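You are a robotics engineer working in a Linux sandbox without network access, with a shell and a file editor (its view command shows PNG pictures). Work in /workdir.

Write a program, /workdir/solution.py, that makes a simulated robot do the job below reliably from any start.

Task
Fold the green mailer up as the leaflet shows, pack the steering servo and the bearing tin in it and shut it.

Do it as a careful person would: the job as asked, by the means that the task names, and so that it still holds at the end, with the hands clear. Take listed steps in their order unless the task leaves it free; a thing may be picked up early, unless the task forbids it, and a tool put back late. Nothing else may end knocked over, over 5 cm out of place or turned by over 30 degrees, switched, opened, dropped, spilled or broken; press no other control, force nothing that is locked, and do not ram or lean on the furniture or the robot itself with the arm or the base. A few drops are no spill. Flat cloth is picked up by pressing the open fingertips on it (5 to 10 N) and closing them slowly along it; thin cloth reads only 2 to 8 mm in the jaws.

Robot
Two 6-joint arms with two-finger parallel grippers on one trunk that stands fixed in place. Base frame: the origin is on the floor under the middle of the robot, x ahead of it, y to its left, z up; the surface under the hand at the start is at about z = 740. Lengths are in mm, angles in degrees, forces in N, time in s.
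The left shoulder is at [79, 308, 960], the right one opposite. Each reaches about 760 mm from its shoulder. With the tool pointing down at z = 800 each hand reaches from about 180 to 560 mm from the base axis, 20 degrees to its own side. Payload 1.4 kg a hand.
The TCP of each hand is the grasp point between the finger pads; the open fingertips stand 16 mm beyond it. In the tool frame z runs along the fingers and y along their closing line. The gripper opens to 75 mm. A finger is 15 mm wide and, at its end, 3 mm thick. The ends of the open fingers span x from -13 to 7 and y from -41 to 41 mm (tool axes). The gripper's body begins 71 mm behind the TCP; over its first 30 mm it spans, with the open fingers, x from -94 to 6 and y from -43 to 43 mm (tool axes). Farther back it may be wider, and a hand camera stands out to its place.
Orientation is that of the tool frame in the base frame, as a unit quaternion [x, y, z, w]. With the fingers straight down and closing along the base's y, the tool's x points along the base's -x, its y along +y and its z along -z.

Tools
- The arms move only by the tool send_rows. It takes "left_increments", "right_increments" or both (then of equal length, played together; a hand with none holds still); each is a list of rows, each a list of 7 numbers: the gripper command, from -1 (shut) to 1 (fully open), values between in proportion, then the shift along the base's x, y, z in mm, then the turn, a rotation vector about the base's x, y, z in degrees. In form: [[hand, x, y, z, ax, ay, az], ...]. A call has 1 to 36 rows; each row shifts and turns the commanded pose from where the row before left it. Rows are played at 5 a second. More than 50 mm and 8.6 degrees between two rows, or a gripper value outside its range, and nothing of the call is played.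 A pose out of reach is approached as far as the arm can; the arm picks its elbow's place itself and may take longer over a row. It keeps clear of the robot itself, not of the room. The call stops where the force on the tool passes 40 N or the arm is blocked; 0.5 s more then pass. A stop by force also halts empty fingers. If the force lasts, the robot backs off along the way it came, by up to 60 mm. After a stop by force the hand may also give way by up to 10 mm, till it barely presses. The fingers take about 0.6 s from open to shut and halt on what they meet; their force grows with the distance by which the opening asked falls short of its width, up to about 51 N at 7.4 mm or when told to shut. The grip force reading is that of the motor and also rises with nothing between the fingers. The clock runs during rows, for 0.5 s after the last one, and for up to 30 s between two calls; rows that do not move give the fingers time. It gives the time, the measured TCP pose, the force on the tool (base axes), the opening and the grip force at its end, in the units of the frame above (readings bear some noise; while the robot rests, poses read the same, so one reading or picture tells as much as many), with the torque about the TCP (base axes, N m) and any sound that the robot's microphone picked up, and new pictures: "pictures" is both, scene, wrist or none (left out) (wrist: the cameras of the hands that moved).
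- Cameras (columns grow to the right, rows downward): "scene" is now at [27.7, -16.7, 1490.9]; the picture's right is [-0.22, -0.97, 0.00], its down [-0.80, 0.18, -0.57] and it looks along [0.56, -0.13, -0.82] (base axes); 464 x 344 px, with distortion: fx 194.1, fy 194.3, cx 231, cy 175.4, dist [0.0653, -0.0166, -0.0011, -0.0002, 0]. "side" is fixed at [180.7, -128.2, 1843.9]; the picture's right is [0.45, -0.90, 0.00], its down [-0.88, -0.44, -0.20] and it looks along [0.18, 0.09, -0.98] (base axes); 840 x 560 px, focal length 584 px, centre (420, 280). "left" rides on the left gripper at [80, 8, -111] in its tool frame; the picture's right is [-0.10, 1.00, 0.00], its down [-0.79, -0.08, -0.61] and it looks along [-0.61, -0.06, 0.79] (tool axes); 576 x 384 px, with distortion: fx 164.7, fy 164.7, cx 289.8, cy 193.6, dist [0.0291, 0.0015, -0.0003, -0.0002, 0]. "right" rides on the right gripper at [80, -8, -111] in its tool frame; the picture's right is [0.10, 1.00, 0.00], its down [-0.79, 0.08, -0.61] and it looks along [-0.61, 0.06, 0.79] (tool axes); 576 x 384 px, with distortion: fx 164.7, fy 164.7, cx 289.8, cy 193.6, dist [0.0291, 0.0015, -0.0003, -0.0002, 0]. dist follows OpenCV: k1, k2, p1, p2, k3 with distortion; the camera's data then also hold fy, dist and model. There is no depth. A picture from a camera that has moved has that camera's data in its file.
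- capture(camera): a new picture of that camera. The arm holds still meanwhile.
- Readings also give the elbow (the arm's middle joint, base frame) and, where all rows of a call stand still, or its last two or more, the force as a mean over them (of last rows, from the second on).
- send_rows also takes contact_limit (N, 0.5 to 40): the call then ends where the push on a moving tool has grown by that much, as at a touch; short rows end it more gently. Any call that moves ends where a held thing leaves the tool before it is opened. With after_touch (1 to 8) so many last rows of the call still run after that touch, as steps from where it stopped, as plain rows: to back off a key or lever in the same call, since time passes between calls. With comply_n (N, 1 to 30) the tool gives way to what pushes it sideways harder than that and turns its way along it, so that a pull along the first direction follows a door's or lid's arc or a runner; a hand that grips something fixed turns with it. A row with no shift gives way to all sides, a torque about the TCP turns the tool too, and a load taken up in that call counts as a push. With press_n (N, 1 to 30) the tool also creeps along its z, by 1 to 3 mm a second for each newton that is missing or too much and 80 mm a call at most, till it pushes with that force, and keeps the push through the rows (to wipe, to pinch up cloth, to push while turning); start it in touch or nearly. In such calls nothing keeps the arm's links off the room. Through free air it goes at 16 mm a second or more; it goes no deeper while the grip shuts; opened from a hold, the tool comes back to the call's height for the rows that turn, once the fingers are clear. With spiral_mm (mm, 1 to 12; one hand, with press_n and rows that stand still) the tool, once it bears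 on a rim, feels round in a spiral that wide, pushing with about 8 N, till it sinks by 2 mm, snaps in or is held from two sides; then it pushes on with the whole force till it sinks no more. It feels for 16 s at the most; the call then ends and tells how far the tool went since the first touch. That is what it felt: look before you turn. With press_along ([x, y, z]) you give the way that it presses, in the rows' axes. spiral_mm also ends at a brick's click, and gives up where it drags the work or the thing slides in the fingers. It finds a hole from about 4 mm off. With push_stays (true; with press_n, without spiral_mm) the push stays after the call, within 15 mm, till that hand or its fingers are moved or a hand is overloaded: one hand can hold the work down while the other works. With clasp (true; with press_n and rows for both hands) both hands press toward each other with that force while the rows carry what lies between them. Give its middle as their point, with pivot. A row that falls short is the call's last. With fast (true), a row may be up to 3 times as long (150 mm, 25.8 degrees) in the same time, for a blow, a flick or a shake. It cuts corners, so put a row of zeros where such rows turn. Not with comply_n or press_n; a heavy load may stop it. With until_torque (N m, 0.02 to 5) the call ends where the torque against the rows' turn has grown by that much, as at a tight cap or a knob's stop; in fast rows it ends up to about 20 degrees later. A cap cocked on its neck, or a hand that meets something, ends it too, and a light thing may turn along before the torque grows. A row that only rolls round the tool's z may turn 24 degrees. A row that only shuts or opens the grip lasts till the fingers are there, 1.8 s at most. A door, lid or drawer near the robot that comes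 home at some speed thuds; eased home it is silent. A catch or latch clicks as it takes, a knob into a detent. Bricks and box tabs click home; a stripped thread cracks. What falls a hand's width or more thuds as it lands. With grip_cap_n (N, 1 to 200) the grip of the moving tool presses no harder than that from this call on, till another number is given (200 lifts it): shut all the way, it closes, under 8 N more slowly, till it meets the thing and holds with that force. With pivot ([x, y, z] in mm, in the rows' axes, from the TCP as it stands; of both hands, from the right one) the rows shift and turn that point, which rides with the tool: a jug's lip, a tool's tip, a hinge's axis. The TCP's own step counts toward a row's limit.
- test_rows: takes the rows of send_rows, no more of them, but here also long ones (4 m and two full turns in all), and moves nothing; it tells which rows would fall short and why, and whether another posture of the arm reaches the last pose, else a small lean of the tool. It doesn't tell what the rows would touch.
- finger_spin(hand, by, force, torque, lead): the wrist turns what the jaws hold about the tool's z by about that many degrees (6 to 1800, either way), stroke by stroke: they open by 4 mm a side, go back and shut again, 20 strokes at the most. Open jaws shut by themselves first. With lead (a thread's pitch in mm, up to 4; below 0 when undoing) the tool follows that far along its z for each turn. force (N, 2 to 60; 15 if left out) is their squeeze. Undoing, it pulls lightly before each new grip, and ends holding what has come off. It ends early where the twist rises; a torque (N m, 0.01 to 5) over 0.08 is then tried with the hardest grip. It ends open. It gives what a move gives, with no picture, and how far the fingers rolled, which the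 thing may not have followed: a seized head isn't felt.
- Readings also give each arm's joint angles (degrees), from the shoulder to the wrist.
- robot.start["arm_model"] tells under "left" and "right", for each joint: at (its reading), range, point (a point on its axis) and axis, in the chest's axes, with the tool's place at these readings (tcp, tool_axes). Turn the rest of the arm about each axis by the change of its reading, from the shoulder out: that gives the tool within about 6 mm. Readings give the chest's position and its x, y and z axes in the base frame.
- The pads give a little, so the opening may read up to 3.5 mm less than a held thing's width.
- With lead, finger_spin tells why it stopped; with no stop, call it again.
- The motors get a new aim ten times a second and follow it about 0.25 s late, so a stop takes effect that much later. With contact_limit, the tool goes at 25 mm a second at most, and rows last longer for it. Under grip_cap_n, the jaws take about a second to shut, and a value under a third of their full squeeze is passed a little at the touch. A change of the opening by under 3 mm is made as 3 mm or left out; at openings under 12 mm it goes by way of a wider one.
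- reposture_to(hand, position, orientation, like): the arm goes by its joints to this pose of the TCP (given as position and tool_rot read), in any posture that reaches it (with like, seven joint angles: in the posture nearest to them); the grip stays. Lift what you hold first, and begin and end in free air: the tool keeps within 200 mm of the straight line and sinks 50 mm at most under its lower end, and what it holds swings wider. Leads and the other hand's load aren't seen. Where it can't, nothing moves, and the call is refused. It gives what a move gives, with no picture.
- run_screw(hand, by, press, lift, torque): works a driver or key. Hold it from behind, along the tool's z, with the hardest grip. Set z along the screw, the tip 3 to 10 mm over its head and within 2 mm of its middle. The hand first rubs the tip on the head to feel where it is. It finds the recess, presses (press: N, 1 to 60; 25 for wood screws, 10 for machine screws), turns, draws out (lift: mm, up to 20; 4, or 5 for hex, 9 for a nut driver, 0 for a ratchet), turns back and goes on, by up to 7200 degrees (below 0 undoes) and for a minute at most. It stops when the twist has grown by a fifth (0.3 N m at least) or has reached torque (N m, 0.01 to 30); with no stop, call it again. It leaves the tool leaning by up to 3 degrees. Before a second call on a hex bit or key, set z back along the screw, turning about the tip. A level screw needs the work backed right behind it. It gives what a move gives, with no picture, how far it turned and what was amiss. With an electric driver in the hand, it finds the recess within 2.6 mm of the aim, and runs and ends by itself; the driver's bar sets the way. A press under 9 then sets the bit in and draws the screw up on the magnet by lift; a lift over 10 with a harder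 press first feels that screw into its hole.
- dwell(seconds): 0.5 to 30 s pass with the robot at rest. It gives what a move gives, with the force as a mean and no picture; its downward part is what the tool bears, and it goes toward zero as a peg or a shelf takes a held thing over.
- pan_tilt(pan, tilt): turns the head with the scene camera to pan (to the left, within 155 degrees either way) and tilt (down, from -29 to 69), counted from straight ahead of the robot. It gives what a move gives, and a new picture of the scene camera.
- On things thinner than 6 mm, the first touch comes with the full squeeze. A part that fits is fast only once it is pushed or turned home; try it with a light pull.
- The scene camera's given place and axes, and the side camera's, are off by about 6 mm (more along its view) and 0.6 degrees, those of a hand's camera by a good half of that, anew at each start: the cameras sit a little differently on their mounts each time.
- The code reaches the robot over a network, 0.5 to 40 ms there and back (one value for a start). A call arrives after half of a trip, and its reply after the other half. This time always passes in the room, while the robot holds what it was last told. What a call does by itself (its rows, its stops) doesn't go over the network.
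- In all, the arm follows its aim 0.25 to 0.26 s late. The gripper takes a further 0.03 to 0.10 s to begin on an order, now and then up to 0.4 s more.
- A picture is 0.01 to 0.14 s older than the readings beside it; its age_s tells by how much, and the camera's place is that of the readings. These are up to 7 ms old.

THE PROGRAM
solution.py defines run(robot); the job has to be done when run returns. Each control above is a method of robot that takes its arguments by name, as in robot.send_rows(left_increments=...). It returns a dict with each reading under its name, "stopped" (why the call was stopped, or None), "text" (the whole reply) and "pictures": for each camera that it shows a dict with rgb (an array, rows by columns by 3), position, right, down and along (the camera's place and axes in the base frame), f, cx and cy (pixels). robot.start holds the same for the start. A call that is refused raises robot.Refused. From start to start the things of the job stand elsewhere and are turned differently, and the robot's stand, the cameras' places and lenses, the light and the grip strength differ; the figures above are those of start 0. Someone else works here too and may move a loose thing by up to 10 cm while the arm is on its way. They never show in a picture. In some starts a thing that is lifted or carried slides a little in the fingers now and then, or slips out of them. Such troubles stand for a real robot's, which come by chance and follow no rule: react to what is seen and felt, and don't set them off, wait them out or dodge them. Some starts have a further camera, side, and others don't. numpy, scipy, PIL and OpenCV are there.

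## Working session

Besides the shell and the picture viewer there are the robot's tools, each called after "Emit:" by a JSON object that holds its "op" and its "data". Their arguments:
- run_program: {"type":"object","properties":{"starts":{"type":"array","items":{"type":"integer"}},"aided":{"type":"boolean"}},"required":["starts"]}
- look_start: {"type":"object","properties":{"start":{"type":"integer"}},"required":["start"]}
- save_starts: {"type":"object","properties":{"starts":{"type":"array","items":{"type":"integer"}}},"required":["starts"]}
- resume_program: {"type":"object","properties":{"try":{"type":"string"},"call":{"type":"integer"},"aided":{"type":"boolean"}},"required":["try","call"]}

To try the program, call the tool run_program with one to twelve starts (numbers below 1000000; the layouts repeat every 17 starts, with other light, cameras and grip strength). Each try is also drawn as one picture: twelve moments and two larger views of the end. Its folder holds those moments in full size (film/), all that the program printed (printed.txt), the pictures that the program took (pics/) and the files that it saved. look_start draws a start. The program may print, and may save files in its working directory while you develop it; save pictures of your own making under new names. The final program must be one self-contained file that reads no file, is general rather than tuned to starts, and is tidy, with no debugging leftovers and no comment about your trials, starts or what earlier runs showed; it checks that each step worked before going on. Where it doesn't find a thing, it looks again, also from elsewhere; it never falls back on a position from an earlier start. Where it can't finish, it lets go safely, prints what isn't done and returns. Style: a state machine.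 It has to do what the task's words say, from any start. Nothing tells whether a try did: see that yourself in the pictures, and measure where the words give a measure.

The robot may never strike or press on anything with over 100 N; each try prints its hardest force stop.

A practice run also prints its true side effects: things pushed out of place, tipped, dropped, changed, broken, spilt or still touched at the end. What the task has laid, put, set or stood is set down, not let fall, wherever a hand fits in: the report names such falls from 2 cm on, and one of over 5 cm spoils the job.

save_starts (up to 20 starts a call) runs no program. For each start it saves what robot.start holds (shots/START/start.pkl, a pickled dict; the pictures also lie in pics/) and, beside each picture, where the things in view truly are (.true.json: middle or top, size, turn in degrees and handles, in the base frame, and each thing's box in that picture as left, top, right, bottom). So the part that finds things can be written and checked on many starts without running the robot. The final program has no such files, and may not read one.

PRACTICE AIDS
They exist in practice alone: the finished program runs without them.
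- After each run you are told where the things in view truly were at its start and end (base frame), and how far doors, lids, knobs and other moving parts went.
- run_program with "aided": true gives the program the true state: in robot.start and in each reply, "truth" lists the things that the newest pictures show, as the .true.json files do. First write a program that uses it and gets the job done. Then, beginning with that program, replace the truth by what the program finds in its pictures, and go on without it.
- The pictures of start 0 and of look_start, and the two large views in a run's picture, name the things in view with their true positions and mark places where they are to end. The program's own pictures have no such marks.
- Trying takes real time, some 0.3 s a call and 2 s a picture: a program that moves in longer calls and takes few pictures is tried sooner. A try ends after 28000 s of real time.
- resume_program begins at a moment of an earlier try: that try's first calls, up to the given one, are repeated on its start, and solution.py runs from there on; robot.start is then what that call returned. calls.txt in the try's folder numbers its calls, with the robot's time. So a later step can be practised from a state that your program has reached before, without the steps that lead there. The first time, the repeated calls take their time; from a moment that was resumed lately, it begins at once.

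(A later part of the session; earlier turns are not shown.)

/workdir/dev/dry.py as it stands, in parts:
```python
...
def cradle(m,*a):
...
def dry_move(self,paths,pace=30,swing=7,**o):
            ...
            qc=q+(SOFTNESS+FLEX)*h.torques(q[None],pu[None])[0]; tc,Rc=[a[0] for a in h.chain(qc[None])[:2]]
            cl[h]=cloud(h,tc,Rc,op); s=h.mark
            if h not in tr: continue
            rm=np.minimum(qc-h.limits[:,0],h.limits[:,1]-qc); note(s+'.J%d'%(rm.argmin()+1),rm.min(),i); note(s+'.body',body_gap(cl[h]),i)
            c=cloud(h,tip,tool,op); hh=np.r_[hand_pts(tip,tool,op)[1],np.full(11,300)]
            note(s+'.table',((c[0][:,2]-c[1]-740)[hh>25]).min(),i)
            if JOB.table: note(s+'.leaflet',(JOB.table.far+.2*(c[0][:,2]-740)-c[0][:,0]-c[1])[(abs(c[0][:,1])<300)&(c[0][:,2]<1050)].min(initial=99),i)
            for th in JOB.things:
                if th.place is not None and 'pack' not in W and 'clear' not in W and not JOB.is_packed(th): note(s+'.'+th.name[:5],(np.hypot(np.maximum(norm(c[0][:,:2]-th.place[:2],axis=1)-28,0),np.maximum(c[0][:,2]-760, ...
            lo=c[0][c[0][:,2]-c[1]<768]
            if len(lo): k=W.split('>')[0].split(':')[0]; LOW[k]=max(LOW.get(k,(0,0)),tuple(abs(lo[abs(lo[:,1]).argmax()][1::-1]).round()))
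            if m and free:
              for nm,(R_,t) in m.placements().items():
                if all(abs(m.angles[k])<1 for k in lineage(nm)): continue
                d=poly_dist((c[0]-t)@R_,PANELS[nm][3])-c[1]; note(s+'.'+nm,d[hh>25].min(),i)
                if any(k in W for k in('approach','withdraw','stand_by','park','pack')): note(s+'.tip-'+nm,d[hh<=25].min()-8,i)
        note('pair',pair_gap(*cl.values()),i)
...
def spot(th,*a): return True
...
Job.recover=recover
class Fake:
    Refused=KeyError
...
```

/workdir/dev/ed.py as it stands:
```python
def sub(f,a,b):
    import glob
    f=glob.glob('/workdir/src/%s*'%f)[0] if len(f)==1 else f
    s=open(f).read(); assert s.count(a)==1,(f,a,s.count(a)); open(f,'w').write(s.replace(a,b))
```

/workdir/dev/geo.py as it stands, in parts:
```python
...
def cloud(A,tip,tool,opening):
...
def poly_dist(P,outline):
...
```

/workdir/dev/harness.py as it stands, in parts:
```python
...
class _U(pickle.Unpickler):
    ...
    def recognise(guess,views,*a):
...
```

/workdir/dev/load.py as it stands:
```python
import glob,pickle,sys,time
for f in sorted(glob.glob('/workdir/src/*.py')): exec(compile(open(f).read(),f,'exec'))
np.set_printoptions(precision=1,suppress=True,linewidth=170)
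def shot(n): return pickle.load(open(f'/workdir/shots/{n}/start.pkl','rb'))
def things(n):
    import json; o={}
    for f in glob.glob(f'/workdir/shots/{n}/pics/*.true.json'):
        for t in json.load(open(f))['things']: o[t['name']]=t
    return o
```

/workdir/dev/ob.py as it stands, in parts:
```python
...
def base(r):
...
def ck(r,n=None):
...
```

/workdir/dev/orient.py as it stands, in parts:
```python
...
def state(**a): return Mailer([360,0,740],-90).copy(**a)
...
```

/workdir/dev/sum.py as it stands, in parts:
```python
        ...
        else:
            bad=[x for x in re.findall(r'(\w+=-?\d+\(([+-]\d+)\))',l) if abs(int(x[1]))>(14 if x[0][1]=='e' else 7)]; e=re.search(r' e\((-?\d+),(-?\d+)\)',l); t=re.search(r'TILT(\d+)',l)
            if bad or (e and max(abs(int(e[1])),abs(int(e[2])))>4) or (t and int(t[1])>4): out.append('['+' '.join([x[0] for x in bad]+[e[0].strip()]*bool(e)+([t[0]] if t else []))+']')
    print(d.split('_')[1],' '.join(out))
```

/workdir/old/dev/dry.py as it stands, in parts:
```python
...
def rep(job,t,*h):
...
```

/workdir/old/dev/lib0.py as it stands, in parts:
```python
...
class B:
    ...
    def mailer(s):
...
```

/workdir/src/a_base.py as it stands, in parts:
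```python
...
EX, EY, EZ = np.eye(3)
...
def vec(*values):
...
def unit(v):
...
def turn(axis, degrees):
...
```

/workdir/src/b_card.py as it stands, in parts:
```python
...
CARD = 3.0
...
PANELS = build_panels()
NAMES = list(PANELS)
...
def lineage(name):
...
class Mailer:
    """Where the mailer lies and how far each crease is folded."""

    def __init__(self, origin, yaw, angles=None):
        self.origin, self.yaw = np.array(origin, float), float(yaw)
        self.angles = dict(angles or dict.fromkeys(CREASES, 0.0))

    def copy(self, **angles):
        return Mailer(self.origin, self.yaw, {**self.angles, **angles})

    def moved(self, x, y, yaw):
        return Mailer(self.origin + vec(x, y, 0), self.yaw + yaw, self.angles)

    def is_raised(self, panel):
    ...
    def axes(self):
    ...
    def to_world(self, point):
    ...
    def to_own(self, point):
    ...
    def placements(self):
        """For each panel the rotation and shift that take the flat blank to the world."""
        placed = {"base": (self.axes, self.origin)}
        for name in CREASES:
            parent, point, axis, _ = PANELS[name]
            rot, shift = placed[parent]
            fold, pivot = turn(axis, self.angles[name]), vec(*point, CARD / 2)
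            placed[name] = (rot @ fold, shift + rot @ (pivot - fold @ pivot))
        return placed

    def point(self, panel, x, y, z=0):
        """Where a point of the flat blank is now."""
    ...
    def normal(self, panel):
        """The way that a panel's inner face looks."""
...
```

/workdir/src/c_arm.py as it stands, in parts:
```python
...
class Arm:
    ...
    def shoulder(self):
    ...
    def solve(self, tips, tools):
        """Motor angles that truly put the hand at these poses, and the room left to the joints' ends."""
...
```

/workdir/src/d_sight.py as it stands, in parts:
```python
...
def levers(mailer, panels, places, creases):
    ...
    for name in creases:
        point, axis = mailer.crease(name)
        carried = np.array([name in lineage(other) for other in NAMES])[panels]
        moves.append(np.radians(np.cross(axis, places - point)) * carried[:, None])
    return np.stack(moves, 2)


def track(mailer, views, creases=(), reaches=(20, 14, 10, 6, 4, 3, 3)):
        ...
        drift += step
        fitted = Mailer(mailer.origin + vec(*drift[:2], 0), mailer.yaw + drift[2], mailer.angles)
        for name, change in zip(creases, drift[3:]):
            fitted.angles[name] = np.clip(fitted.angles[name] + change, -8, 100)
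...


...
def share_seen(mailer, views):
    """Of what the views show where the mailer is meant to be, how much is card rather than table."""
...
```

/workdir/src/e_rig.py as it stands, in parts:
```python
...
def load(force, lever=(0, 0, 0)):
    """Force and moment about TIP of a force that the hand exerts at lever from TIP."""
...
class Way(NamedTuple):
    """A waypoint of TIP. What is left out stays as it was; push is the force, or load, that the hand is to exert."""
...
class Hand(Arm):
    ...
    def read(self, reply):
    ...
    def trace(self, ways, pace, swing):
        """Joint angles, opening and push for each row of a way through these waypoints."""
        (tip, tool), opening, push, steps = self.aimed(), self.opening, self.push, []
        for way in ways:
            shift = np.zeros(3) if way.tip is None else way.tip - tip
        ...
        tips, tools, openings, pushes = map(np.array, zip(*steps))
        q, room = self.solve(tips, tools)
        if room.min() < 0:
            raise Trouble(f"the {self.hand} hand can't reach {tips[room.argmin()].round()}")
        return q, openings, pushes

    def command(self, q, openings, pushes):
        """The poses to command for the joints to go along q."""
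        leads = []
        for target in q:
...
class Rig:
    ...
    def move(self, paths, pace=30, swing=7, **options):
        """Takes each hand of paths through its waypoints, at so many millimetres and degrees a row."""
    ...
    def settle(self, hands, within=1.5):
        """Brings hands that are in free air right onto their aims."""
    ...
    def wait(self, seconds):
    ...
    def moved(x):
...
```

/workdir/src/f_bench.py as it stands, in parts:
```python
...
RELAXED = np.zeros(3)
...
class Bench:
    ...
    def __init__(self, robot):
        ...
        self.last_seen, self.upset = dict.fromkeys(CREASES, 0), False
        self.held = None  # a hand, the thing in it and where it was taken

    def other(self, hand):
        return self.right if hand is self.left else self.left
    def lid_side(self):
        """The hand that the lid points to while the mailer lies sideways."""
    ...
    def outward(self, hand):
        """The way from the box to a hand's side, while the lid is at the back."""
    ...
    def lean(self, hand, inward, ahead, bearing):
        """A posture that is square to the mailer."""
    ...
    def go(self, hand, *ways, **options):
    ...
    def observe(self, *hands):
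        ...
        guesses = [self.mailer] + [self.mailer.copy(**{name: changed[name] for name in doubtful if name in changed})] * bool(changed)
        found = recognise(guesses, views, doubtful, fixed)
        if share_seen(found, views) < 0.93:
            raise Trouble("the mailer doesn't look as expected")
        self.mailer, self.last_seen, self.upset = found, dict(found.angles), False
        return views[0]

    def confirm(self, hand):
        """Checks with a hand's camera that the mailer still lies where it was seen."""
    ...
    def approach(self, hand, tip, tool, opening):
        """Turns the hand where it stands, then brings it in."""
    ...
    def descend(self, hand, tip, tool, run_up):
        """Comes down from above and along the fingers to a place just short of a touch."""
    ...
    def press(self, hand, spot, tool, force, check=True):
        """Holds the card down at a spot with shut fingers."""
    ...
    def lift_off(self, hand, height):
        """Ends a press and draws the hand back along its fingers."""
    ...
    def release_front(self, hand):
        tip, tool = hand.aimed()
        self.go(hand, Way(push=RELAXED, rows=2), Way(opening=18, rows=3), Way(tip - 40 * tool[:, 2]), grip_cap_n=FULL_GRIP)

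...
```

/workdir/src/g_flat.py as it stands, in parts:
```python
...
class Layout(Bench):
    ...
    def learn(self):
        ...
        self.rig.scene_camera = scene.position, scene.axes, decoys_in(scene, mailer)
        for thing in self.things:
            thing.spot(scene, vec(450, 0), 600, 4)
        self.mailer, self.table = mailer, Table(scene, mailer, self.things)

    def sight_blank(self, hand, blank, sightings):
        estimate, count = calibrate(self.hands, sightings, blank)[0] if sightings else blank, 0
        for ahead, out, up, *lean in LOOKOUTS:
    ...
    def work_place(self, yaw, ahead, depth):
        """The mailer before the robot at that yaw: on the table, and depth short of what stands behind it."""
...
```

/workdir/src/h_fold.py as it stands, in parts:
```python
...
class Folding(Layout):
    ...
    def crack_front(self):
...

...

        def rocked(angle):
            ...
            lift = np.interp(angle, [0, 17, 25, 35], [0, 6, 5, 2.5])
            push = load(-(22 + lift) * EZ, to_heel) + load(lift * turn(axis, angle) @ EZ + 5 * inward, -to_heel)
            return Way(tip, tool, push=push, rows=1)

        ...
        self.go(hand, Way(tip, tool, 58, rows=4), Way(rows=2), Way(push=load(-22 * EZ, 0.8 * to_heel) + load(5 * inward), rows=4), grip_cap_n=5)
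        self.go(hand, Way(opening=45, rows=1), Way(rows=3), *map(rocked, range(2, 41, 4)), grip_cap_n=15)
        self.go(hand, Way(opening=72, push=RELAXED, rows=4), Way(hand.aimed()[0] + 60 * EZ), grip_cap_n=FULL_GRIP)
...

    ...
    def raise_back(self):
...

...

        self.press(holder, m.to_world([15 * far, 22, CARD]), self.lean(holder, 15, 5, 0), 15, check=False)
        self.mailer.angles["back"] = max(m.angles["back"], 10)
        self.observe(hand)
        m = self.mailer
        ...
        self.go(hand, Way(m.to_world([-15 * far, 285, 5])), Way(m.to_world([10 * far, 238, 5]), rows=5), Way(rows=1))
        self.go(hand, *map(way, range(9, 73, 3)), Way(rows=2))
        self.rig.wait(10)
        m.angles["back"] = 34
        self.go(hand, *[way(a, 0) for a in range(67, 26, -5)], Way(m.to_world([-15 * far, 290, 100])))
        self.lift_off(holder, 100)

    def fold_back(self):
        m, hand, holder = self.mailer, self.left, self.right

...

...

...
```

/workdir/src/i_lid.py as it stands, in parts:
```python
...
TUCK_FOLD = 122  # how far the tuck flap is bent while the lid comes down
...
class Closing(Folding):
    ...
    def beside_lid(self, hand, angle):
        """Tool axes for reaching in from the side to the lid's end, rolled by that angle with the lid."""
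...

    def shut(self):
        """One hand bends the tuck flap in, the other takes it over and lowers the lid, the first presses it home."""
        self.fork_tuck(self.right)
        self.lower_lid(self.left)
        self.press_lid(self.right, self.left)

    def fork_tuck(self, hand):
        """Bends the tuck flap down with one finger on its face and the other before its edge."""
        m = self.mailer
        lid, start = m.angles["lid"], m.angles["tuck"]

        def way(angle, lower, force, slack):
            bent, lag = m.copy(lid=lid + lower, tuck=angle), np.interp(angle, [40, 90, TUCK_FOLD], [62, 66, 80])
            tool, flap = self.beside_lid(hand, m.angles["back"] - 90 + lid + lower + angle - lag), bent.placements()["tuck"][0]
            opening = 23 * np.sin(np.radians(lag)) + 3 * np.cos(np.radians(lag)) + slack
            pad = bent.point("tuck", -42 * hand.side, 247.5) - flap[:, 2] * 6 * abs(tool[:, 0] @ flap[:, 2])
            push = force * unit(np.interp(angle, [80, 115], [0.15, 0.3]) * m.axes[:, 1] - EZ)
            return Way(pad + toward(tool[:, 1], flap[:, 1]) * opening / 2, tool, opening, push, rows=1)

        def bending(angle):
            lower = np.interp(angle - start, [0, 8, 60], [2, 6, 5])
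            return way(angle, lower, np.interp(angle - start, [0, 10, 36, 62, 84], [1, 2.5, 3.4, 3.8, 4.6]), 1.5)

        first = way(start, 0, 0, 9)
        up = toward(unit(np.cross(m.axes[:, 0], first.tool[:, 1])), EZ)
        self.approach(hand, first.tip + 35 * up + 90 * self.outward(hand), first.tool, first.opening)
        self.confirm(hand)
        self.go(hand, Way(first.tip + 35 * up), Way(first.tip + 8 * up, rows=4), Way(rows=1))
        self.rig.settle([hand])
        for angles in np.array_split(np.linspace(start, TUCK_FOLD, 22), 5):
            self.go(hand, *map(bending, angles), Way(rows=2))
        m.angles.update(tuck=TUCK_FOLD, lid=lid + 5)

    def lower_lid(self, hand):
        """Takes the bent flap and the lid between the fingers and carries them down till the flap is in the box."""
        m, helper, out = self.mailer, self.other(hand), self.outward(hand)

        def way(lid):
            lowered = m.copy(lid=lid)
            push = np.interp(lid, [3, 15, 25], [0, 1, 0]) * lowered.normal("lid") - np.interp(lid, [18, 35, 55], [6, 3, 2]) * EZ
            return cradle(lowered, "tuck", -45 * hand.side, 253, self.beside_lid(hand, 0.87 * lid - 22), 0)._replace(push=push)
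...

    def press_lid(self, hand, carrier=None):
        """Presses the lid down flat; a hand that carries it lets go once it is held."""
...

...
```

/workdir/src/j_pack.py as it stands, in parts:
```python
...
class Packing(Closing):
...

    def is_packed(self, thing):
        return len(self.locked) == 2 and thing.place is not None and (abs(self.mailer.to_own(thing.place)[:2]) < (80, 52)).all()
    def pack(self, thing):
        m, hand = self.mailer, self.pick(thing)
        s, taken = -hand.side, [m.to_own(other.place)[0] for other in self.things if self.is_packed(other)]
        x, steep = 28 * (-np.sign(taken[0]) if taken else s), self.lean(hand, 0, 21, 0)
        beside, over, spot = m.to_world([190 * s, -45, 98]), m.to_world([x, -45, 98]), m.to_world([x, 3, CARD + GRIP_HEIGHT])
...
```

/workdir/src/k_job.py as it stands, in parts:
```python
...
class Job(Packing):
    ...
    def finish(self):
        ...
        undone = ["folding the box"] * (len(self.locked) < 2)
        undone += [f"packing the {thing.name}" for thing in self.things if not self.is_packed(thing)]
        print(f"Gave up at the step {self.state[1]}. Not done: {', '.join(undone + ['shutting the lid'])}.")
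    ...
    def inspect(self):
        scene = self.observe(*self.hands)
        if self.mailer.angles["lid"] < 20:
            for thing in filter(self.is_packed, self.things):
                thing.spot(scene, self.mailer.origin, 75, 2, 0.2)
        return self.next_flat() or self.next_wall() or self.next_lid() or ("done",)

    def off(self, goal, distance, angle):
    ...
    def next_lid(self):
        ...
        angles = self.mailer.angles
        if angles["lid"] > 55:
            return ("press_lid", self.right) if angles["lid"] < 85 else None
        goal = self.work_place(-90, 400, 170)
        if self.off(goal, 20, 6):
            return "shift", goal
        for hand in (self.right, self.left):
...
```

```bash
cd /workdir && cp -r src old/src_070
cat > tmp/p1.py <<'E'
exec(open('/workdir/dev/ed.py').read())
# trace yields
sub('e','''        q, room = self.solve(tips, tools)
        if room.min() < 0:
''','''        q, room = self.solve(tips, tools)
        for _ in range(6):
            tight = room < 1
            if tight.any():
                tools[tight] = [turn(np.cross(tip - self.points[0], EZ), 2) @ tool for tip, tool in zip(tips[tight], tools[tight])]
                q[tight], room[tight] = self.solve(tips[tight], tools[tight])
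        if room.min() < 0:
''')
sub('e','''        """Joint angles, opening and push for each row of a way through these waypoints."""''',
'''        """Joint angles, opening and push for each row of a way through these waypoints.

        Where a joint would come to its end, the fingers lean a little away from the shoulder."""''')
# tipped model
sub('b','''    """Where the mailer lies and how far each crease is folded."""

    def __init__(self, origin, yaw, angles=None):
        self.origin, self.yaw = np.array(origin, float), float(yaw)
''','''    """Where the mailer lies and how far each crease is folded. Tipped, it rests on its back wall instead of its base."""

    tipped = False

    def __init__(self, origin, yaw, angles=None, tipped=False):
        self.origin, self.yaw, self.tipped = np.array(origin, float), float(yaw), tipped
''')
sub('b','{**self.angles, **angles})','{**self.angles, **angles}, self.tipped)')
sub('b','self.yaw + yaw, self.angles)','self.yaw + yaw, self.angles, self.tipped)')
sub('b','''        placed = {"base": (self.axes, self.origin)}
''','''        tilt, heel = turn(-EX, self.angles["back"] * self.tipped), vec(*PANELS["back"][1], CARD / 2)
        placed = {"base": (self.axes @ tilt, self.to_world(heel - tilt @ heel))}
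''')
sub('d','''        carried = np.array([name in lineage(other) for other in NAMES])[panels]
''','''        carried = np.array([name in lineage(other) for other in NAMES])[panels] - 1.0 * (mailer.tipped and name == "back")
''')
sub('d','''        fitted = Mailer(mailer.origin + vec(*drift[:2], 0), mailer.yaw + drift[2], mailer.angles)
''','''        fitted = mailer.moved(*drift[:3])
''')
sub('f','''        found = recognise(guesses, views, doubtful, fixed)
        if share_seen(found, views) < 0.93:
''','''        found = recognise(guesses, views, doubtful, fixed)
        if share_seen(found, views) < 0.93 and found.angles["front"] > 45 and not self.locked:
            m = self.mailer
            found = recognise([Mailer(m.origin, m.yaw, {**m.angles, "back": back}, not m.tipped) for back in (15, 30)], views, ["back"], fixed)
        if share_seen(found, views) < 0.93:
''')
sub('h','''        self.press(holder, m.to_world([15 * far, 22, CARD]), self.lean(holder, 15, 5, 0), 15, check=False)
        self.mailer.angles["back"] = max(m.angles["back"], 10)
''','''        self.press(holder, m.to_world([15 * far, 15, CARD]), self.lean(holder, 15, 5, 0), 15, check=False)
        m.tipped, m.angles["back"] = False, max(m.angles["back"], 10)
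''')
sub('h','''range(9, 73, 3)), Way(rows=2))
        self.rig.wait(10)
        m.angles["back"] = 34
        self.go(hand, *[way(a, 0) for a in range(67, 26, -5)], Way(m.to_world([-15 * far, 290, 100])))
''','''range(9, 88, 3)), Way(rows=2))
        self.rig.wait(15)
        m.angles["back"] = 46
        self.go(hand, *[way(a, 0) for a in range(82, 36, -5)], Way(m.to_world([-15 * far, 270, 110])))
''')
sub('h','''    def fold_back(self):
''','''    def set_upright(self):
        """Presses the base of a tipped box back onto the table."""
        m, hand = self.mailer, self.other(self.lid_side())
        self.press(hand, m.to_world([0, 15, CARD]), self.lean(hand, 15, 5, 0), 10)
        m.tipped = False
        self.lift_off(hand, 100)

    def fold_back(self):
''')
sub('f','''        self.go(hand, Way(push=RELAXED, rows=2), Way(opening=18, rows=3), Way(tip - 40''','''        self.go(hand, Way(push=RELAXED, rows=2), Way(opening=26, rows=3), Way(tip - 40''')
# crack_front taper
sub('h','''            push = load(-(22 + lift) * EZ, to_heel) +''','''            push = load(-(np.interp(angle, [26, 38], [22, 14]) + lift) * EZ, to_heel) +''')
sub('h','range(2, 41, 4)), grip_cap_n=15)','range(2, 39, 4)), grip_cap_n=15)')
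# packed
sub('f','''        self.held = None  # a hand, the thing in it and where it was taken
''','''        self.held = None  # a hand, the thing in it and where it was taken
        self.packed = {}  # the things seen in the box, and where they lie along it
''')
sub('j','def is_packed(self, thing):','def in_box(self, thing):')
sub('j','''        s, taken = -hand.side, [m.to_own(other.place)[0] for other in self.things if self.is_packed(other)]
''','''        s, taken = -hand.side, list(self.packed.values())
''')
sub('k','for thing in self.things if not self.is_packed(thing)]','for thing in self.things if thing not in self.packed]')
sub('k','''        if self.mailer.angles["lid"] < 20:
            for thing in filter(self.is_packed, self.things):
                thing.spot(scene, self.mailer.origin, 75, 2, 0.2)
''','''        for thing in self.things:
            if thing not in self.packed and self.in_box(thing) and thing.spot(scene, self.mailer.origin, 75, 2, 0.2) and self.in_box(thing):
                self.packed[thing] = self.mailer.to_own(thing.place)[0]
        if self.mailer.tipped:
            return ("raise_back",) if abs(self.mailer.axes[1, 1]) > 0.8 else ("set_upright",)
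''')
sub('k','''        if angles["lid"] > 55:
            return ("press_lid", self.right) if angles["lid"] < 85 else None
        goal = self.work_place(-90, 400, 170)
        if self.off(goal, 20, 6):
''','''        if angles["lid"] > 68:
            return ("press_lid", self.right) if angles["lid"] < 85 else None
        goal = self.work_place(-90, 400, 170)
        if self.off(goal, 20, 6) and angles["lid"] < 15:
''')
sub('k','''        for thing in self.things:
            if thing.place is None:
                return "seek", thing
            if not self.is_packed(thing):
                return "pack", thing
''','''        for thing in self.things:
            if thing not in self.packed:
                return "seek" if thing.place is None else "pack", thing
''')
# shut
s=open('/workdir/src/i_lid.py').read()
a=s.index('    def shut(self):'); b=s.index('    def press_lid(')
s=s[:a]+'''    def shut(self):
        """One hand bends the tuck flap in and lowers the lid; the other props the lid at first and presses it home in the end."""
        self.bend_tuck(self.left, self.right)
        self.lower_lid(self.left)
        self.press_lid(self.right, self.left)

    def on_tuck(self, hand, lid, tuck, gap, push):
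        """A waypoint with one finger on the tuck flap and the other gap behind the lid."""
        bent = self.mailer.copy(lid=lid, tuck=tuck)
        return cradle(bent, "tuck", -45 * hand.side, 253, self.beside_lid(hand, 0.87 * lid - 22), gap)._replace(push=push)

    def bend_tuck(self, hand, prop):
        """Folds the tuck flap till it and the lid are pinched. The lid is propped by the edge of a wing meanwhile."""
        m, out = self.mailer, self.outward(hand)
        lid, start, tool = m.angles["lid"], m.angles["tuck"], self.lean(prop, 55, 0, -70)

        def bending(angle):
            lowered = lid + np.interp(angle - start, [0, 20], [0, 4])
            force = np.interp(angle, [start - 5, start + 5, max(78, start + 25), 122], [0, 1.2, 3.8, 5.5])
            aim = m.copy(lid=lowered, tuck=min(angle, 100)).normal("tuck")
            push = force * unit(aim + np.interp(angle, [105, TUCK_FOLD], [0, 1]) * (-EZ - aim))
            return self.on_tuck(hand, lowered, angle, np.interp(angle, [60, 95, 110, TUCK_FOLD], [22, 18, 10, 0]), push)

        def propping(angle, gap=0):
            lowered = m.copy(lid=lid + 4)
            tip = lowered.point("lid", -62 * prop.side, 178, 53 + 8 + gap)
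            force = np.interp(angle - start, [0, 15], [0, 2]) * np.interp(angle, [80, 108], [1, 0])
            return Way(tip, tool, 0, -force * lowered.normal("lid"), rows=1)

        clear = propping(start, 8).tip
        self.approach(prop, clear - 70 * out + 20 * EZ, tool, 0)
        self.confirm(prop)
        self.descend(prop, clear, tool, 45)
        first = bending(start - 14)
        self.approach(hand, first.tip + 70 * out + 25 * EZ, first.tool, first.opening)
        self.go(hand, Way(first.tip + 45 * out), Way(first.tip, rows=4), Way(rows=1))
        self.rig.settle([hand])
        self.go(prop, propping(start)._replace(rows=2))
        for angles in np.array_split(np.linspace(start - 10, TUCK_FOLD, 28), 4):
            self.rig.move({hand: [*map(bending, angles), Way(rows=2)], prop: list(map(propping, angles))})
            "DEV" and rep(self, "bend %.0f" % angles[-1], hand, prop)
        m.angles.update(tuck=TUCK_FOLD, lid=lid + 4)
        self.go(prop, Way(clear, rows=2), Way(clear - 80 * out + 25 * EZ))

    def lower_lid(self, hand):
        """Carries the pinched flap and lid down till the flap is in the box."""
        m = self.mailer

        def way(lid):
            push = np.interp(lid, [3, 15, 25], [0, 1, 0]) * m.copy(lid=lid).normal("lid") - np.interp(lid, [18, 35, 55], [6, 3, 2]) * EZ
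            return self.on_tuck(hand, lid, TUCK_FOLD, 0, push)

        for angles in (np.linspace(m.angles["lid"] + 3, 30, 8), np.linspace(34, 54, 6), np.linspace(57, 68, 4)):
            self.go(hand, *map(way, angles), Way(rows=2))
        m.angles["lid"] = 68

'''+s[b:]
open('/workdir/src/i_lid.py','w').write(s)
E
python3 tmp/p1.py; grep -n "is_packed" src/* dev/*.py; sed -i 's/not JOB.is_packed(th)/not JOB.in_box(th)/' dev/dry.py
python3 - <<'E'
s=open('/workdir/dev/sum.py').read()
s=s.replace("    print(d.split('_')[1],' '.join(out))","""    t=' '.join(out).split('\\n'); o=[]; seen={}
    for x in t:
        k=re.sub(r'-?[\\d.]+','',x); seen[k]=seen.get(k,0)+1
        if seen[k]<3: o.append(x)
    print(d.split('_')[1],'\\n'.join(o))""")
s=s.replace("if abs(int(x[1]))>(14 if x[0][1]=='e' else 7)]","if abs(int(x[1]))>(14 if x[0][1]=='e' else 7) and x[0][:2] not in('tL','tR','iL','iR')]")
open('/workdir/dev/sum.py','w').write(s)
s=open('/workdir/dev/dry.py').read()
s=s.replace("class Fake:","rep=lambda *a:None\nclass Fake:")
open('/workdir/dev/dry.py','w').write(s)
E
export OMP_NUM_THREADS=1; time python3 dev/dry.py "[11]" | cut -c1-330
```

```text
dev/dry.py:41:                if th.place is not None and 'pack' not in W and 'clear' not in W and not JOB.is_packed(th): note(s+'.'+th.name[:5],(np.hypot(np.maximum(norm(c[0][:,:2]-th.place[:2],axis=1)-28,0),np.maximum(c[0][:,2]-760,0))-c[1]).min(),i)
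11 learn clear clear slide spin spin crack_front fold_front crack_back raise_back shift fold_back shift fold_ears fold_ears make_side make_side fold_wing fold_wing pack pack crack_tuck shut done
  park>withdraw:84 L.J4 3@0/8#11
  spin:109 pair 44@8/11#11
  spin:111 pair 44@0/3#11
  spin>stand_by>withdraw:84 pair 45@0/20#11
  crack_front:31 L.body 24@12/14#11
  crack_back>grip_front:162 R.front 5@6/10#11
  raise_back:82 L.tuck 0@5/7#11
  raise_back:83 L.tuck 0@0/29#11
  raise_back:86 L.tuck 0@7/13#11
  fold_back:109 L.wingL 0@4/35#11; L.lid 1@23/35#11
  fold_back:112 L.lid 1@5/17#11; L.wingL 0@5/17#11
  fold_ears:129 R.back_earR 6@5/31#11; R.lid 6@9/31#11; R.wingR 5@28/31#11; R.tuck 4@11/31#11; R.front_earR 6@5/31#11; L.back_earL 6@5/31#11; L.lid 6@9/31#11; L.wingL 5@28/31#11; L.tuck 4@11/31#11; L.front_earL 6@5/31#11
  fold_ears:132 R.wingR 6@4/10#11; L.wingL 6@4/10#11
  make_side>press:142 R.table 7@1/6#11; L.table 7@1/6#11
  make_side>grip_front:162 L.front 2@6/10#11; R.front 2@6/10#11
  make_side>crack_side:160 R.table 7@0/14#11; L.table 7@0/14#11
  make_side>crack_side:162 L.front 2@5/6#11; R.front 2@5/6#11
  make_side>roll_side:201 R.innerR 6@4/6#11; L.innerL 6@4/6#11
  make_side>click_side:214 R.outerR 0@1/11#11; R.topR 0@4/11#11; R.innerR 1@5/11#11; R.front_earR 0@5/11#11; L.outerL 0@1/11#11; L.topL 0@4/11#11; L.innerL 1@5/11#11; L.front_earL 0@5/11#11
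  fold_wing>press:140 L.front 6@4/6#11; R.front 6@4/6#11
  fold_wing:32 R.wingR 10@5/7#11; L.wingL 10@5/7#11
  fold_wing:34 R.lid 0@4/11#11; R.tuck 0@4/11#11; R.wingR 0@4/11#11; L.lid 0@4/11#11; L.tuck 0@4/11#11; L.wingL 0@4/11#11
  fold_wing:37 R.lid 0@0/10#11; R.tuck 0@0/10#11; R.wingR 0@1/10#11; L.lid 0@0/10#11; L.tuck 0@0/10#11; L.wingL 0@1/10#11
  pack>set_down:69 R.innerR 9@0/4#11; R.wingR 6@0/4#11
  pack>set_down:70 R.wingR 6@0/4#11
  crack_tuck>grip_front:162 L.topL 10@3/10#11; L.innerL 8@3/10#11; L.front 4@6/10#11
  crack_tuck:58 R.tuck 7@8/12#11
  crack_tuck:64 R.tuck 7@3/8#11
  shut>bend_tuck:102 L.tuck 7@5/7#11
  shut>bend_tuck:104 R.wingR 5@1/2#11
  shut>bend_tuck:106 R.wingR 4@6/9#11; L.lid 6@6/9#11; L.tuck 10@6/9#11; L.wingL 8@6/9#11
  shut>bend_tuck:109 R.wingR 5@0/5#11
  shut>lower_lid:120 L.lid 6@0/10#11; L.tuck 8@3/6#11; L.wingL 8@0/10#11; L.front 8@3/6#11
{'clear': (474, 380), 'raise_back': (380, 354), 'fold_ears': (291, 289), 'make_side': (346, 470), 'pack': (480, 381)}
   route spin>stand_by>withdraw ['11L 13>13', '11L 15>15']
   route shift>grip_front>approach ['11L -13>32(0, 70)']
   route inspect>stand_by>withdraw ['11L 8>8', '11R 8>8', '11L 20>26(0, 35)', '11R 15>27(0, 35)', '11L 13>13']
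   route fold_ears>press>approach ['11R 8>24(-35, 0)']
   route fold_wing>press>approach ['11R -6>28(-70, 0)']
real	1m29.938s
user	1m11.358s
sys	0m0.193s
```

```bash
cd /workdir && cat dev/geo.py | head -40; cat > tmp/t6.py <<'E'
exec(open('/workdir/dev/ob.py').read()); exec(open('/workdir/dev/geo.py').read())
job=ck('70.13',522); m=job.mailer; h=job.right; print(h.limits, m.angles)
for b in (-70,-80,-90,-100,90):
  tool=job.lean(h,55,0,b); lo=m.copy(lid=4)
  tip=lo.point('lid',62,178,61); q,room=h.solve([tip],[tool]); c=cloud(h,tip,tool,0)
  R_,t=lo.placements()['wingR']; own=(c[0]-t)@R_; d=poly_dist(own,PANELS['wingR'][3])-c[1]
  tk=min((poly_dist((c[0]-p[1])@p[0],PANELS['tuck'][3])-c[1]).min() for p in [lo.copy(tuck=a).placements()['tuck'] for a in range(60,131,10)])
  print(b,q.round(),room.round(),d.min().round(1),own[d.argmin()].round(),'tuck',tk.round())
E
python3 tmp/t6.py
```

```text
# dev-only geometry: hand shape, clearances
from scipy.spatial import cKDTree
def finger_pts(sgn,opening):
    o=[]
    for h in np.r_[0:24:4,24:66:7]:
        th=np.interp(h,[0,20,40,62],[3,7,13,22]); x0=np.interp(h,[0,45,62],[-6,-49,-87]); x1=np.interp(h,[0,20],[6,9])
        for x in np.linspace(x0,x1,max(3,int((x1-x0)/8))):
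            for y in(0,th): o.append((x,sgn*(opening/2+y),-h))
    return np.array(o)
def boxpts(lo,hi,p=14):
    g=np.stack(np.meshgrid(*[np.linspace(a,b,max(2,int((b-a)/p)+1)) for a,b in zip(lo,hi)]),-1).reshape(-1,3)
    return g[((g==lo)|(g==hi)).any(1)]
BODY=np.vstack([boxpts((-93,-45,-100),(7,45,-70)),[(-43+29*np.cos(a),29*np.sin(a),-h) for a in np.arange(0,6.28,.52) for h in range(100,170,16)],boxpts((66,-22,-158),(108,22,-114)),boxpts((-10,-10,-150),(66,10,-135))])
def hand_pts(tip,tool,opening):
    P=np.vstack([finger_pts(1,opening),finger_pts(-1,opening),BODY]); return P@tool.T+tip,-P[:,2]
def arm_spheres(A,tip,tool):
    q,room=A.unchain(tip[None],tool[None]); P=A.chain(q)[2][0]
    C=[P[5],P[4],P[3],(P[3]+P[4])/2]+[P[2]+(P[3]-P[2])*t for t in np.arange(0,1,.15)]
    return np.array(C),np.array([32,36,40,36]+[45]*7),q[0],room[0]
def cloud(A,tip,tool,opening):
    C,r,q,room=arm_spheres(A,tip,tool); P,_=hand_pts(tip,tool,opening)
    return np.vstack([P,C]),np.r_[np.zeros(len(P)),r],room
def pair_gap(a,b):
    n=11; d=cKDTree(a[0][:-n]).query(b[0][:-n])[0].min()
    d=min(d,(norm(a[0][-n:,None]-b[0],axis=2)-a[1][-n:,None]-b[1]).min(),(norm(b[0][-n:,None]-a[0],axis=2)-b[1][-n:,None]-a[1]).min()); return d
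def body_gap(a,X=170,Z0=870,Z1=895):
    P,r=a[:2]; u=P[:,0]-X; v=np.maximum(P[:,2]-Z1,Z0-P[:,2])
    return (np.hypot(np.maximum(u,0),np.maximum(v,0))+np.minimum(np.maximum(u,v),0)-r).min()
def poly_dist(P,outline):
    o=np.array(outline,float); a=o; b=np.roll(o,-1,0); d=b-a; p=P[:,None,:2]
    t=np.clip(((p-a)*d).sum(2)/(d*d).sum(1),0,1); e=norm(p-a-t[...,None]*d,axis=2).min(1)
    ins=(((a[:,1]>p[...,1])!=(b[:,1]>p[...,1]))&(p[...,0]<a[:,0]+(p[...,1]-a[:,1])*d[:,0]/(d[:,1]+1e-12))).sum(1)%2==1
    return np.hypot(np.where(ins,0,e),np.maximum(abs(P[:,2]-1.5)-1.5,0))
def card_gaps(m,P,r=0):
    return {n:(poly_dist((P-t)@R,PANELS[n][3])-r).min() for n,(R,t) in m.placements().items()}
[[-148.  173.]
 [ -88.  118.]
 [   2.  175.]
 [ -88.   88.]
 [   2.  178.]
 [-118.  118.]] {'front': 89, 'back': 89, 'lid': np.float64(3.661354868210506), 'tuck': np.float64(37.37121868002612), 'outerR': 89.6, 'topR': 81, 'innerR': 99, 'front_earR': 89.5, 'back_earR': 89.5, 'wingR': np.float64(86.01651576800784), 'outerL': 89.6, 'topL': 81, 'innerL': 99, 'front_earL': 89.5, 'back_earL': 89.5, 'wingL': np.float64(86.7874568902451)}
-70 [[ 10.  31. 119.  14.  35.  89.]] [29.] 0.1 [129. 191.   2.] tuck 12.0
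-80 [[ 10.  30. 121.  13.  35.  99.]] [19.] 0.5 [130. 190.   1.] tuck 11.0
-90 [[ 10.  29. 123.  12.  35. 109.]] [9.] 1.1 [130. 188.   0.] tuck 10.0
-100 [[ 11.  28. 125.  11.  35. 120.]] [-2.] 2.0 [131. 187.  -0.] tuck 10.0
90 [[ 18.  19. 118.  17.  38. -59.]] [36.] 2.2 [130. 194.   5.] tuck 0.0
```

```bash
cd /workdir && cat > tmp/x1.py <<'E'
TRACE=('lower_lid','press_lid')
def patch(job): job.packed={t:0 for t in job.things}
STOP=lambda job: job.tries['shut',]>=1 and job.state[0] not in('inspect','recover')
E
python3 dev/mk.py 70.13:522 70.4:537 70.8:527 70.2:510 -f tmp/x1.py
```

```text
(no output)
```

Emit:
{"op": "resume_program", "data": {"try": "070_start13", "call": 522, "aided": true}}

```text
start 13: the program ran to its end; ended at 1179 s after 44 calls; force stops 0; side effects: none; picture: runs/071_start13/film.png
truly, at the start (base frame, mm): green mailer middle [279.0, 63.0, 741.0], turned -78.0 degrees; steering servo middle [380.0, 336.0, 750.0], turned -76.0 degrees; green mailer inside top [283.0, 64.0, 743.0], turned -78.0 degrees; bearing tin middle [379.0, -312.0, 748.0], turned -120.0 degrees; green mailer right wall top middle [310.0, -87.0, 741.0], turned to 0.0 degrees (shut 90.0, open 0.0); green mailer right inner wall middle [317.0, -118.0, 741.0], turned to 0.0 degrees (shut 90.0, open 0.0); green mailer right outer wall middle [304.0, -55.0, 741.0], turned to -0.0 degrees (shut 90.0, open 0.0); green mailer right back ear middle [382.0, -29.0, 741.0], turned to 0.0 degrees (shut 90.0, open 0.0); green mailer right front ear middle [221.0, -62.0, 741.0], turned to -0.0 degrees (shut 90.0, open 0.0); green mailer left outer wall middle [254.0, 181.0, 741.0], turned to -0.0 degrees (shut 90.0, open 0.0); green mailer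 left back ear middle [336.0, 189.0, 741.0], turned to 0.0 degrees (shut 90.0, open 0.0); green mailer left wall top middle [247.0, 213.0, 741.0], turned to 0.0 degrees (shut 90.0, open 0.0); green mailer back wall middle [361.0, 81.0, 741.0], turned to -0.0 degrees (shut 90.0, open 0.0); green mailer left inner wall middle [241.0, 245.0, 741.0], turned to 0.0 degrees (shut 90.0, open 0.0); green mailer left front ear middle [176.0, 155.0, 741.0], turned to -0.0 degrees (shut 90.0, open 0.0); green mailer right lid wing middle [462.0, -2.0, 741.0], turned to 0.0 degrees (shut 90.0, open 0.0)
truly, at the end (base frame, mm): green mailer middle [430.0, 3.0, 741.0], turned -91.0 degrees; steering servo middle [435.0, 35.0, 753.0], turned 1.0 degrees; green mailer inside top [434.0, 3.0, 743.0], turned -91.0 degrees; bearing tin middle [430.0, -26.0, 751.0], turned -137.0 degrees; green mailer left wall top middle [432.0, 90.0, 801.0], turned to 85.0 degrees (shut 90.0, open 0.0); green mailer left lid wing middle [428.0, 83.0, 813.0], turned to 88.1 degrees (shut 90.0, open 0.0); green mailer right wall top middle [429.0, -85.0, 801.0], turned to 80.9 degrees (shut 90.0, open 0.0); green mailer right lid wing middle [426.0, -78.0, 813.0], turned to 88.1 degrees (shut 90.0, open 0.0); green mailer left front ear middle [402.0, 91.0, 769.0], turned to 89.5 degrees (shut 90.0, open 0.0); green mailer left outer wall middle [432.0, 94.0, 771.0], turned to 89.6 degrees (shut 90.0, open 0.0); green mailer right back ear middle [459.0, -85.0, 769.0], turned to 89.5 degrees (shut 90.0, open 0.0); green mailer left inner wall middle [431.0, 86.0, 772.0], turned to 94.3 degrees (shut 90.0, open 0.0); green mailer right outer wall middle [429.0, -88.0, 771.0], turned to 89.6 degrees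 (shut 90.0, open 0.0); green mailer right inner wall middle [429.0, -81.0, 773.0], turned to 98.3 degrees (shut 90.0, open 0.0); green mailer left back ear middle [461.0, 90.0, 769.0], turned to 89.5 degrees (shut 90.0, open 0.0); green mailer right front ear middle [399.0, -85.0, 769.0], turned to 89.5 degrees (shut 90.0, open 0.0)
truly, parts that move: green mailer right wall top turns from 90 (shut) to 0 (open) degrees: 0 at the start, -0.1 to 90.8 on the way, 80.9 at the end; green mailer right inner wall turns from 90 (shut) to 0 (open) degrees: 0 at the start, -0.1 to 111.2 on the way, 98.3 at the end; green mailer right outer wall turns from 90 (shut) to 0 (open) degrees: -0 at the start, -0 to 90.4 on the way, 89.6 at the end; green mailer right back ear turns from 90 (shut) to 0 (open) degrees: 0 at the start, -12 to 138.6 on the way, 89.5 at the end; green mailer right front ear turns from 90 (shut) to 0 (open) degrees: -0 at the start, -17.1 to 142.9 on the way, 89.5 at the end; green mailer left outer wall turns from 90 (shut) to 0 (open) degrees: -0 at the start, -0.1 to 90.4 on the way, 89.6 at the end; green mailer left back ear turns from 90 (shut) to 0 (open) degrees: 0 at the start, -2.1 to 141.2 on the way, 89.5 at the end; green mailer left wall top turns from 90 (shut) to 0 (open) degrees: 0 at the start, -2.5 to 99.4 on the way, 85 at the end
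566 END fold_wing
```

```bash
cd /workdir; cat runs/071_start13/log.txt | cut -c1-220
```

```text
522 shut
      538 bend 48  L(-45,46,178) e(-0,-0,-6) r(-1,0,0) F(-0,7,2) w52 R(61,-11,118) e(-1,1,0) r(0,-0,0) F(0,-4,2) w0 lid=9 tuck=48 (404,-2) -90 t0
      541 bend 73  L(-46,38,165) e(-1,-0,-4) r(-1,0,0) F(0,5,3) w61 R(61,-10,118) e(-1,2,-0) r(0,-1,0) F(-0,-5,1) w0 back=91 lid=14 tuck=62 wR=85 (408,0) -86 t0
      544 bend 97  L(-44,33,153) e(1,-3,-1) r(-2,-0,0) F(-1,-2,6) w61 R(62,-10,116) e(-0,2,-3) r(0,-1,0) F(-1,-3,1) w0 lid=18 tuck=83 (410,0) -84 t0
      547 bend 122  L(-43,23,141) e(2,-9,1) r(-3,-0,0) F(1,3,6) w38 R(62,-9,114) e(-0,2,-4) r(0,-1,-0) F(1,-3,2) w0 lid=27 tuck=92 (423,0) -84 t0
      550 lower_lid:9  L(-45,-11,117) e(-1,-15,-8) r(-4,0,0) F(1,3,2) w38 lid=53 tuck=71 wR=88 wL=88 (421,4) -87 t0
      552 lower_lid:9  L(-47,-26,91) e(-2,-9,-6) r(-2,0,-0) F(-0,1,2) w41 lid=68 tuck=66 (426,3) -89 t0
      554 lower_lid:9  L(-48,-31,68) e(-3,-9,-10) r(-3,1,-0) F(-0,-0,4) w41 lid=81 tuck=62 (426,3) -89 t0
      556 press_lid:8  R(37,-9,87) e(2,-5,-6) r(-2,-1,-0) F(1,1,2) w0 (426,3) -89 t0
      558 press_lid:11  L(-165,-23,103) e(-2,4,0) r(1,0,1) F(1,-1,-2) w56 lid=77 tuck=51 (430,3) -91 t0
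      560 press_lid:14  R(32,-1,72) e(-3,11,4) r(2,1,-0) F(1,-1,11) w0 lid=86 tuck=38 (430,3) -91 t0
     (430,3) -91 e(0,-1) 0.4  lid=54(+2) wR=88(-13) wL=88(-13)
566 END fold_wing
```

```bash
cd /workdir
python3 tmp/t5.py 70.13 522 545 fork lower; python3 tmp/t5.py 70.4 537 558 fork lower;  python3 tmp/t5.py 70.9 508 529 fork lower; python3 tmp/t5.py 70.8 527 549 fork
```

```text
70.13 (400,-0,740) -91 {'back': 89, 'lid': 4, 'tuck': 37, 'wingR': 86, 'wingL': 87}
523 approach  R(131,36,231) e(-1,2,1) r(1,-0,-0) F(1,5,2) w31  
525 fork_tuck  R(41,26,204) e(-1,2,-1) r(-0,0,0) F(1,6,-0) w31  
526 settle  R(41,27,205) e(-1,3,-0) r(-0,0,0) F(1,5,0) w31  
527 settle  R(43,23,204) e(1,-1,-1) r(-0,0,-0) F(0,6,1) w31  
528 settle  R(44,23,207) e(2,-1,2) r(-0,-0,-0) F(1,-5,-1) w31  
529 settle  R(44,23,202) e(2,-1,-2) r(-1,-0,-0) F(1,-5,-2) w31  
530 settle  R(42,27,203) e(0,3,-2) r(0,-0,-0) F(-0,1,-2) w31  
531 fork_tuck  R(45,8,181) e(3,4,-3) r(0,-0,-0) F(-0,5,1) w23  
532 fork_tuck  R(43,2,172) e(1,2,1) r(0,0,-0) F(-0,3,3) w23  
533 fork_tuck  R(39,1,168) e(-3,1,8) r(1,1,1) F(0,2,4) w23  
534 fork_tuck  R(49,-5,133) e(7,-7,-17) r(-3,-2,-1) F(1,0,2) w23  
535 fork_tuck  R(55,-2,114) e(13,-8,-27) r(-5,-3,-2) F(1,1,4) w23  
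536 approach  L(-114,39,183) e(1,-2,-1) r(0,0,-1) F(0,-6,-0) w62  
537 lower_lid  L(-46,32,146) e(-1,2,6) r(0,-0,-0) F(-2,4,2) w63  
538 settle  L(-46,32,146) e(-1,2,6) r(0,-0,-0) F(-1,4,2) w62  
539 settle  L(-45,33,143) e(-0,3,3) r(1,-1,-0) F(-2,5,3) w63  
540 settle  L(-45,33,143) e(0,3,3) r(1,-1,-0) F(-2,1,4) w63  
541 settle  L(-45,32,143) e(0,3,3) r(1,-0,-0) F(-2,1,6) w63  
542 settle  L(-44,32,143) e(1,2,3) r(1,-0,-0) F(-3,1,5) w63  
543 lower_lid  L(-44,34,138) e(1,4,-2) r(2,0,-0) F(-2,1,7) w52  
544 lower_lid  R(153,-1,176) e(1,18,5) r(4,-0,-1) F(-0,-3,-1) w23  
545 lower_lid  L(-38,9,134) e(7,6,10) r(2,-1,-1) F(2,3,6) w52  
70.4 (397,-0,740) -89 {'back': 89, 'lid': 4, 'tuck': 38, 'wingR': 87, 'wingL': 87}
538 approach  R(130,30,229) e(-2,-2,-0) r(0,-0,0) F(1,-1,-1) w31  
540 fork_tuck  R(41,20,202) e(-1,-2,-2) r(-1,-0,0) F(-1,6,0) w31  
541 settle  R(41,21,203) e(-1,-2,-2) r(-0,-0,0) F(0,5,0) w31  
542 settle  R(43,23,203) e(1,-0,-1) r(-0,-0,-1) F(-1,0,-3) w31  
543 settle  R(42,22,204) e(-0,-1,-0) r(0,-0,0) F(-0,-0,-2) w31  
544 fork_tuck  R(41,2,185) e(-1,-1,2) r(0,0,0) F(0,4,3) w23  
545 fork_tuck  R(41,-2,175) e(-1,-1,5) r(1,0,0) F(-0,2,3) w23  
546 fork_tuck  R(41,1,167) e(-1,1,8) r(2,1,0) F(0,1,4) w23  
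547 fork_tuck  R(40,7,160) e(-2,6,11) r(3,1,0) F(2,-0,7) w23  
548 fork_tuck  R(40,11,154) e(-2,6,14) r(3,1,0) F(2,-2,7) w23  
549 approach  L(-111,37,184) e(4,-3,0) r(0,0,-0) F(-1,-5,-0) w63  
550 lower_lid  L(-44,27,145) e(1,-2,6) r(-1,-0,1) F(-2,1,3) w63  
551 settle  L(-44,27,145) e(1,-2,5) r(-1,-0,1) F(-1,0,4) w63  
552 settle  L(-44,28,142) e(1,-1,2) r(-0,-0,0) F(-0,-1,4) w63  
553 settle  L(-44,29,135) e(1,0,-5) r(0,-0,-0) F(1,0,3) w63  
554 settle  L(-46,30,136) e(-1,1,-4) r(0,0,-0) F(1,-1,-1) w62  
555 settle  L(-46,30,137) e(-1,0,-3) r(-0,0,0) F(-0,-0,-2) w63  
556 lower_lid  L(-46,30,138) e(-1,1,-2) r(-0,0,0) F(1,1,1) w52  
557 lower_lid  R(155,-6,172) e(3,15,2) r(3,-1,-1) F(-1,-2,-0) w23  
558 lower_lid  L(-47,7,131) e(-2,4,7) r(1,-0,0) F(-2,3,6) w52  
70.9 (391,-0,740) -89 {'back': 89, 'lid': 5, 'tuck': 37, 'wingR': 86, 'wingL': 86}
509 approach  R(133,34,230) e(1,2,0) r(1,0,0) F(2,3,-0) w31  
511 fork_tuck  R(43,22,203) e(1,0,-1) r(-1,0,0) F(0,6,0) w31  
512 settle  R(43,23,203) e(1,1,-1) r(-0,0,0) F(-0,6,1) w31  
513 settle  R(42,21,204) e(0,-1,-0) r(-0,-0,0) F(0,5,1) w31  
514 fork_tuck  R(42,2,185) e(-0,-1,2) r(0,0,0) F(1,4,4) w23  
515 fork_tuck  R(42,-2,175) e(-0,-1,5) r(0,1,0) F(-1,3,4) w23  
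516 fork_tuck  R(42,1,168) e(0,2,9) r(1,1,1) F(-0,2,4) w23  
517 fork_tuck  R(42,5,158) e(-0,4,9) r(1,1,0) F(2,-1,8) w23  
518 fork_tuck  R(42,9,151) e(-0,4,11) r(2,1,0) F(1,-0,7) w24  
519 approach  L(-117,36,185) e(-2,-3,2) r(2,-1,1) F(-1,-5,-1) w62  
520 lower_lid  L(-47,26,142) e(-2,-2,2) r(1,-1,1) F(-1,0,3) w62  
521 settle  L(-47,26,140) e(-3,-2,1) r(1,-0,1) F(-1,-1,2) w62  
522 settle  L(-47,26,135) e(-2,-3,-4) r(-1,0,0) F(-1,-5,-0) w62  
523 settle  L(-46,28,139) e(-1,-1,-0) r(-0,0,-0) F(-2,-6,-0) w62  
524 lower_lid  L(-46,31,139) e(-1,2,-1) r(1,0,-0) F(-1,-4,4) w38  
525 lower_lid  R(154,-7,174) e(2,14,5) r(3,-0,-1) F(-1,-3,-1) w23  
526 lower_lid  L(-47,4,124) e(-2,1,-0) r(1,-0,1) F(-0,4,3) w38  
527 lower_lid  L(-43,-15,105) e(2,2,8) r(2,-1,-0) F(-1,-1,6) w42  
528 lower_lid  L(-40,-22,83) e(5,0,5) r(3,-2,-1) F(-1,1,3) w40  
70.8 (391,-4,740) -90 {'back': 89, 'lid': 1, 'tuck': 36, 'wingR': 89, 'wingL': 87}
528 approach  R(128,41,230) e(-4,-3,-0) r(-0,-0,0) F(1,-1,-2) w31  
530 fork_tuck  R(40,33,206) e(-2,1,-1) r(-0,0,-0) F(-0,5,1) w31  
531 settle  R(40,33,206) e(-2,1,-0) r(0,0,-0) F(-0,6,1) w31  
532 settle  R(40,31,207) e(-2,-1,0) r(0,0,0) F(-2,1,-2) w31  
533 settle  R(43,31,209) e(1,-1,2) r(-0,0,-0) F(-0,-6,-1) w31  
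534 settle  R(42,35,209) e(-0,3,2) r(1,0,-0) F(0,-4,-1) w31  
535 settle  R(43,34,206) e(1,2,-0) r(0,0,-0) F(-1,1,2) w31  
536 fork_tuck  R(42,13,189) e(0,3,3) r(1,1,0) F(1,4,3) w24  
537 fork_tuck  R(42,7,179) e(0,2,5) r(1,0,0) F(-0,3,5) w23  
538 fork_tuck  R(42,11,171) e(-0,5,9) r(2,1,-0) F(1,0,5) w23  
539 fork_tuck  R(42,14,165) e(-0,8,12) r(4,1,-0) F(2,-1,7) w23  
540 fork_tuck  R(41,18,156) e(-1,8,13) r(3,1,-0) F(1,-1,6) w24  
```

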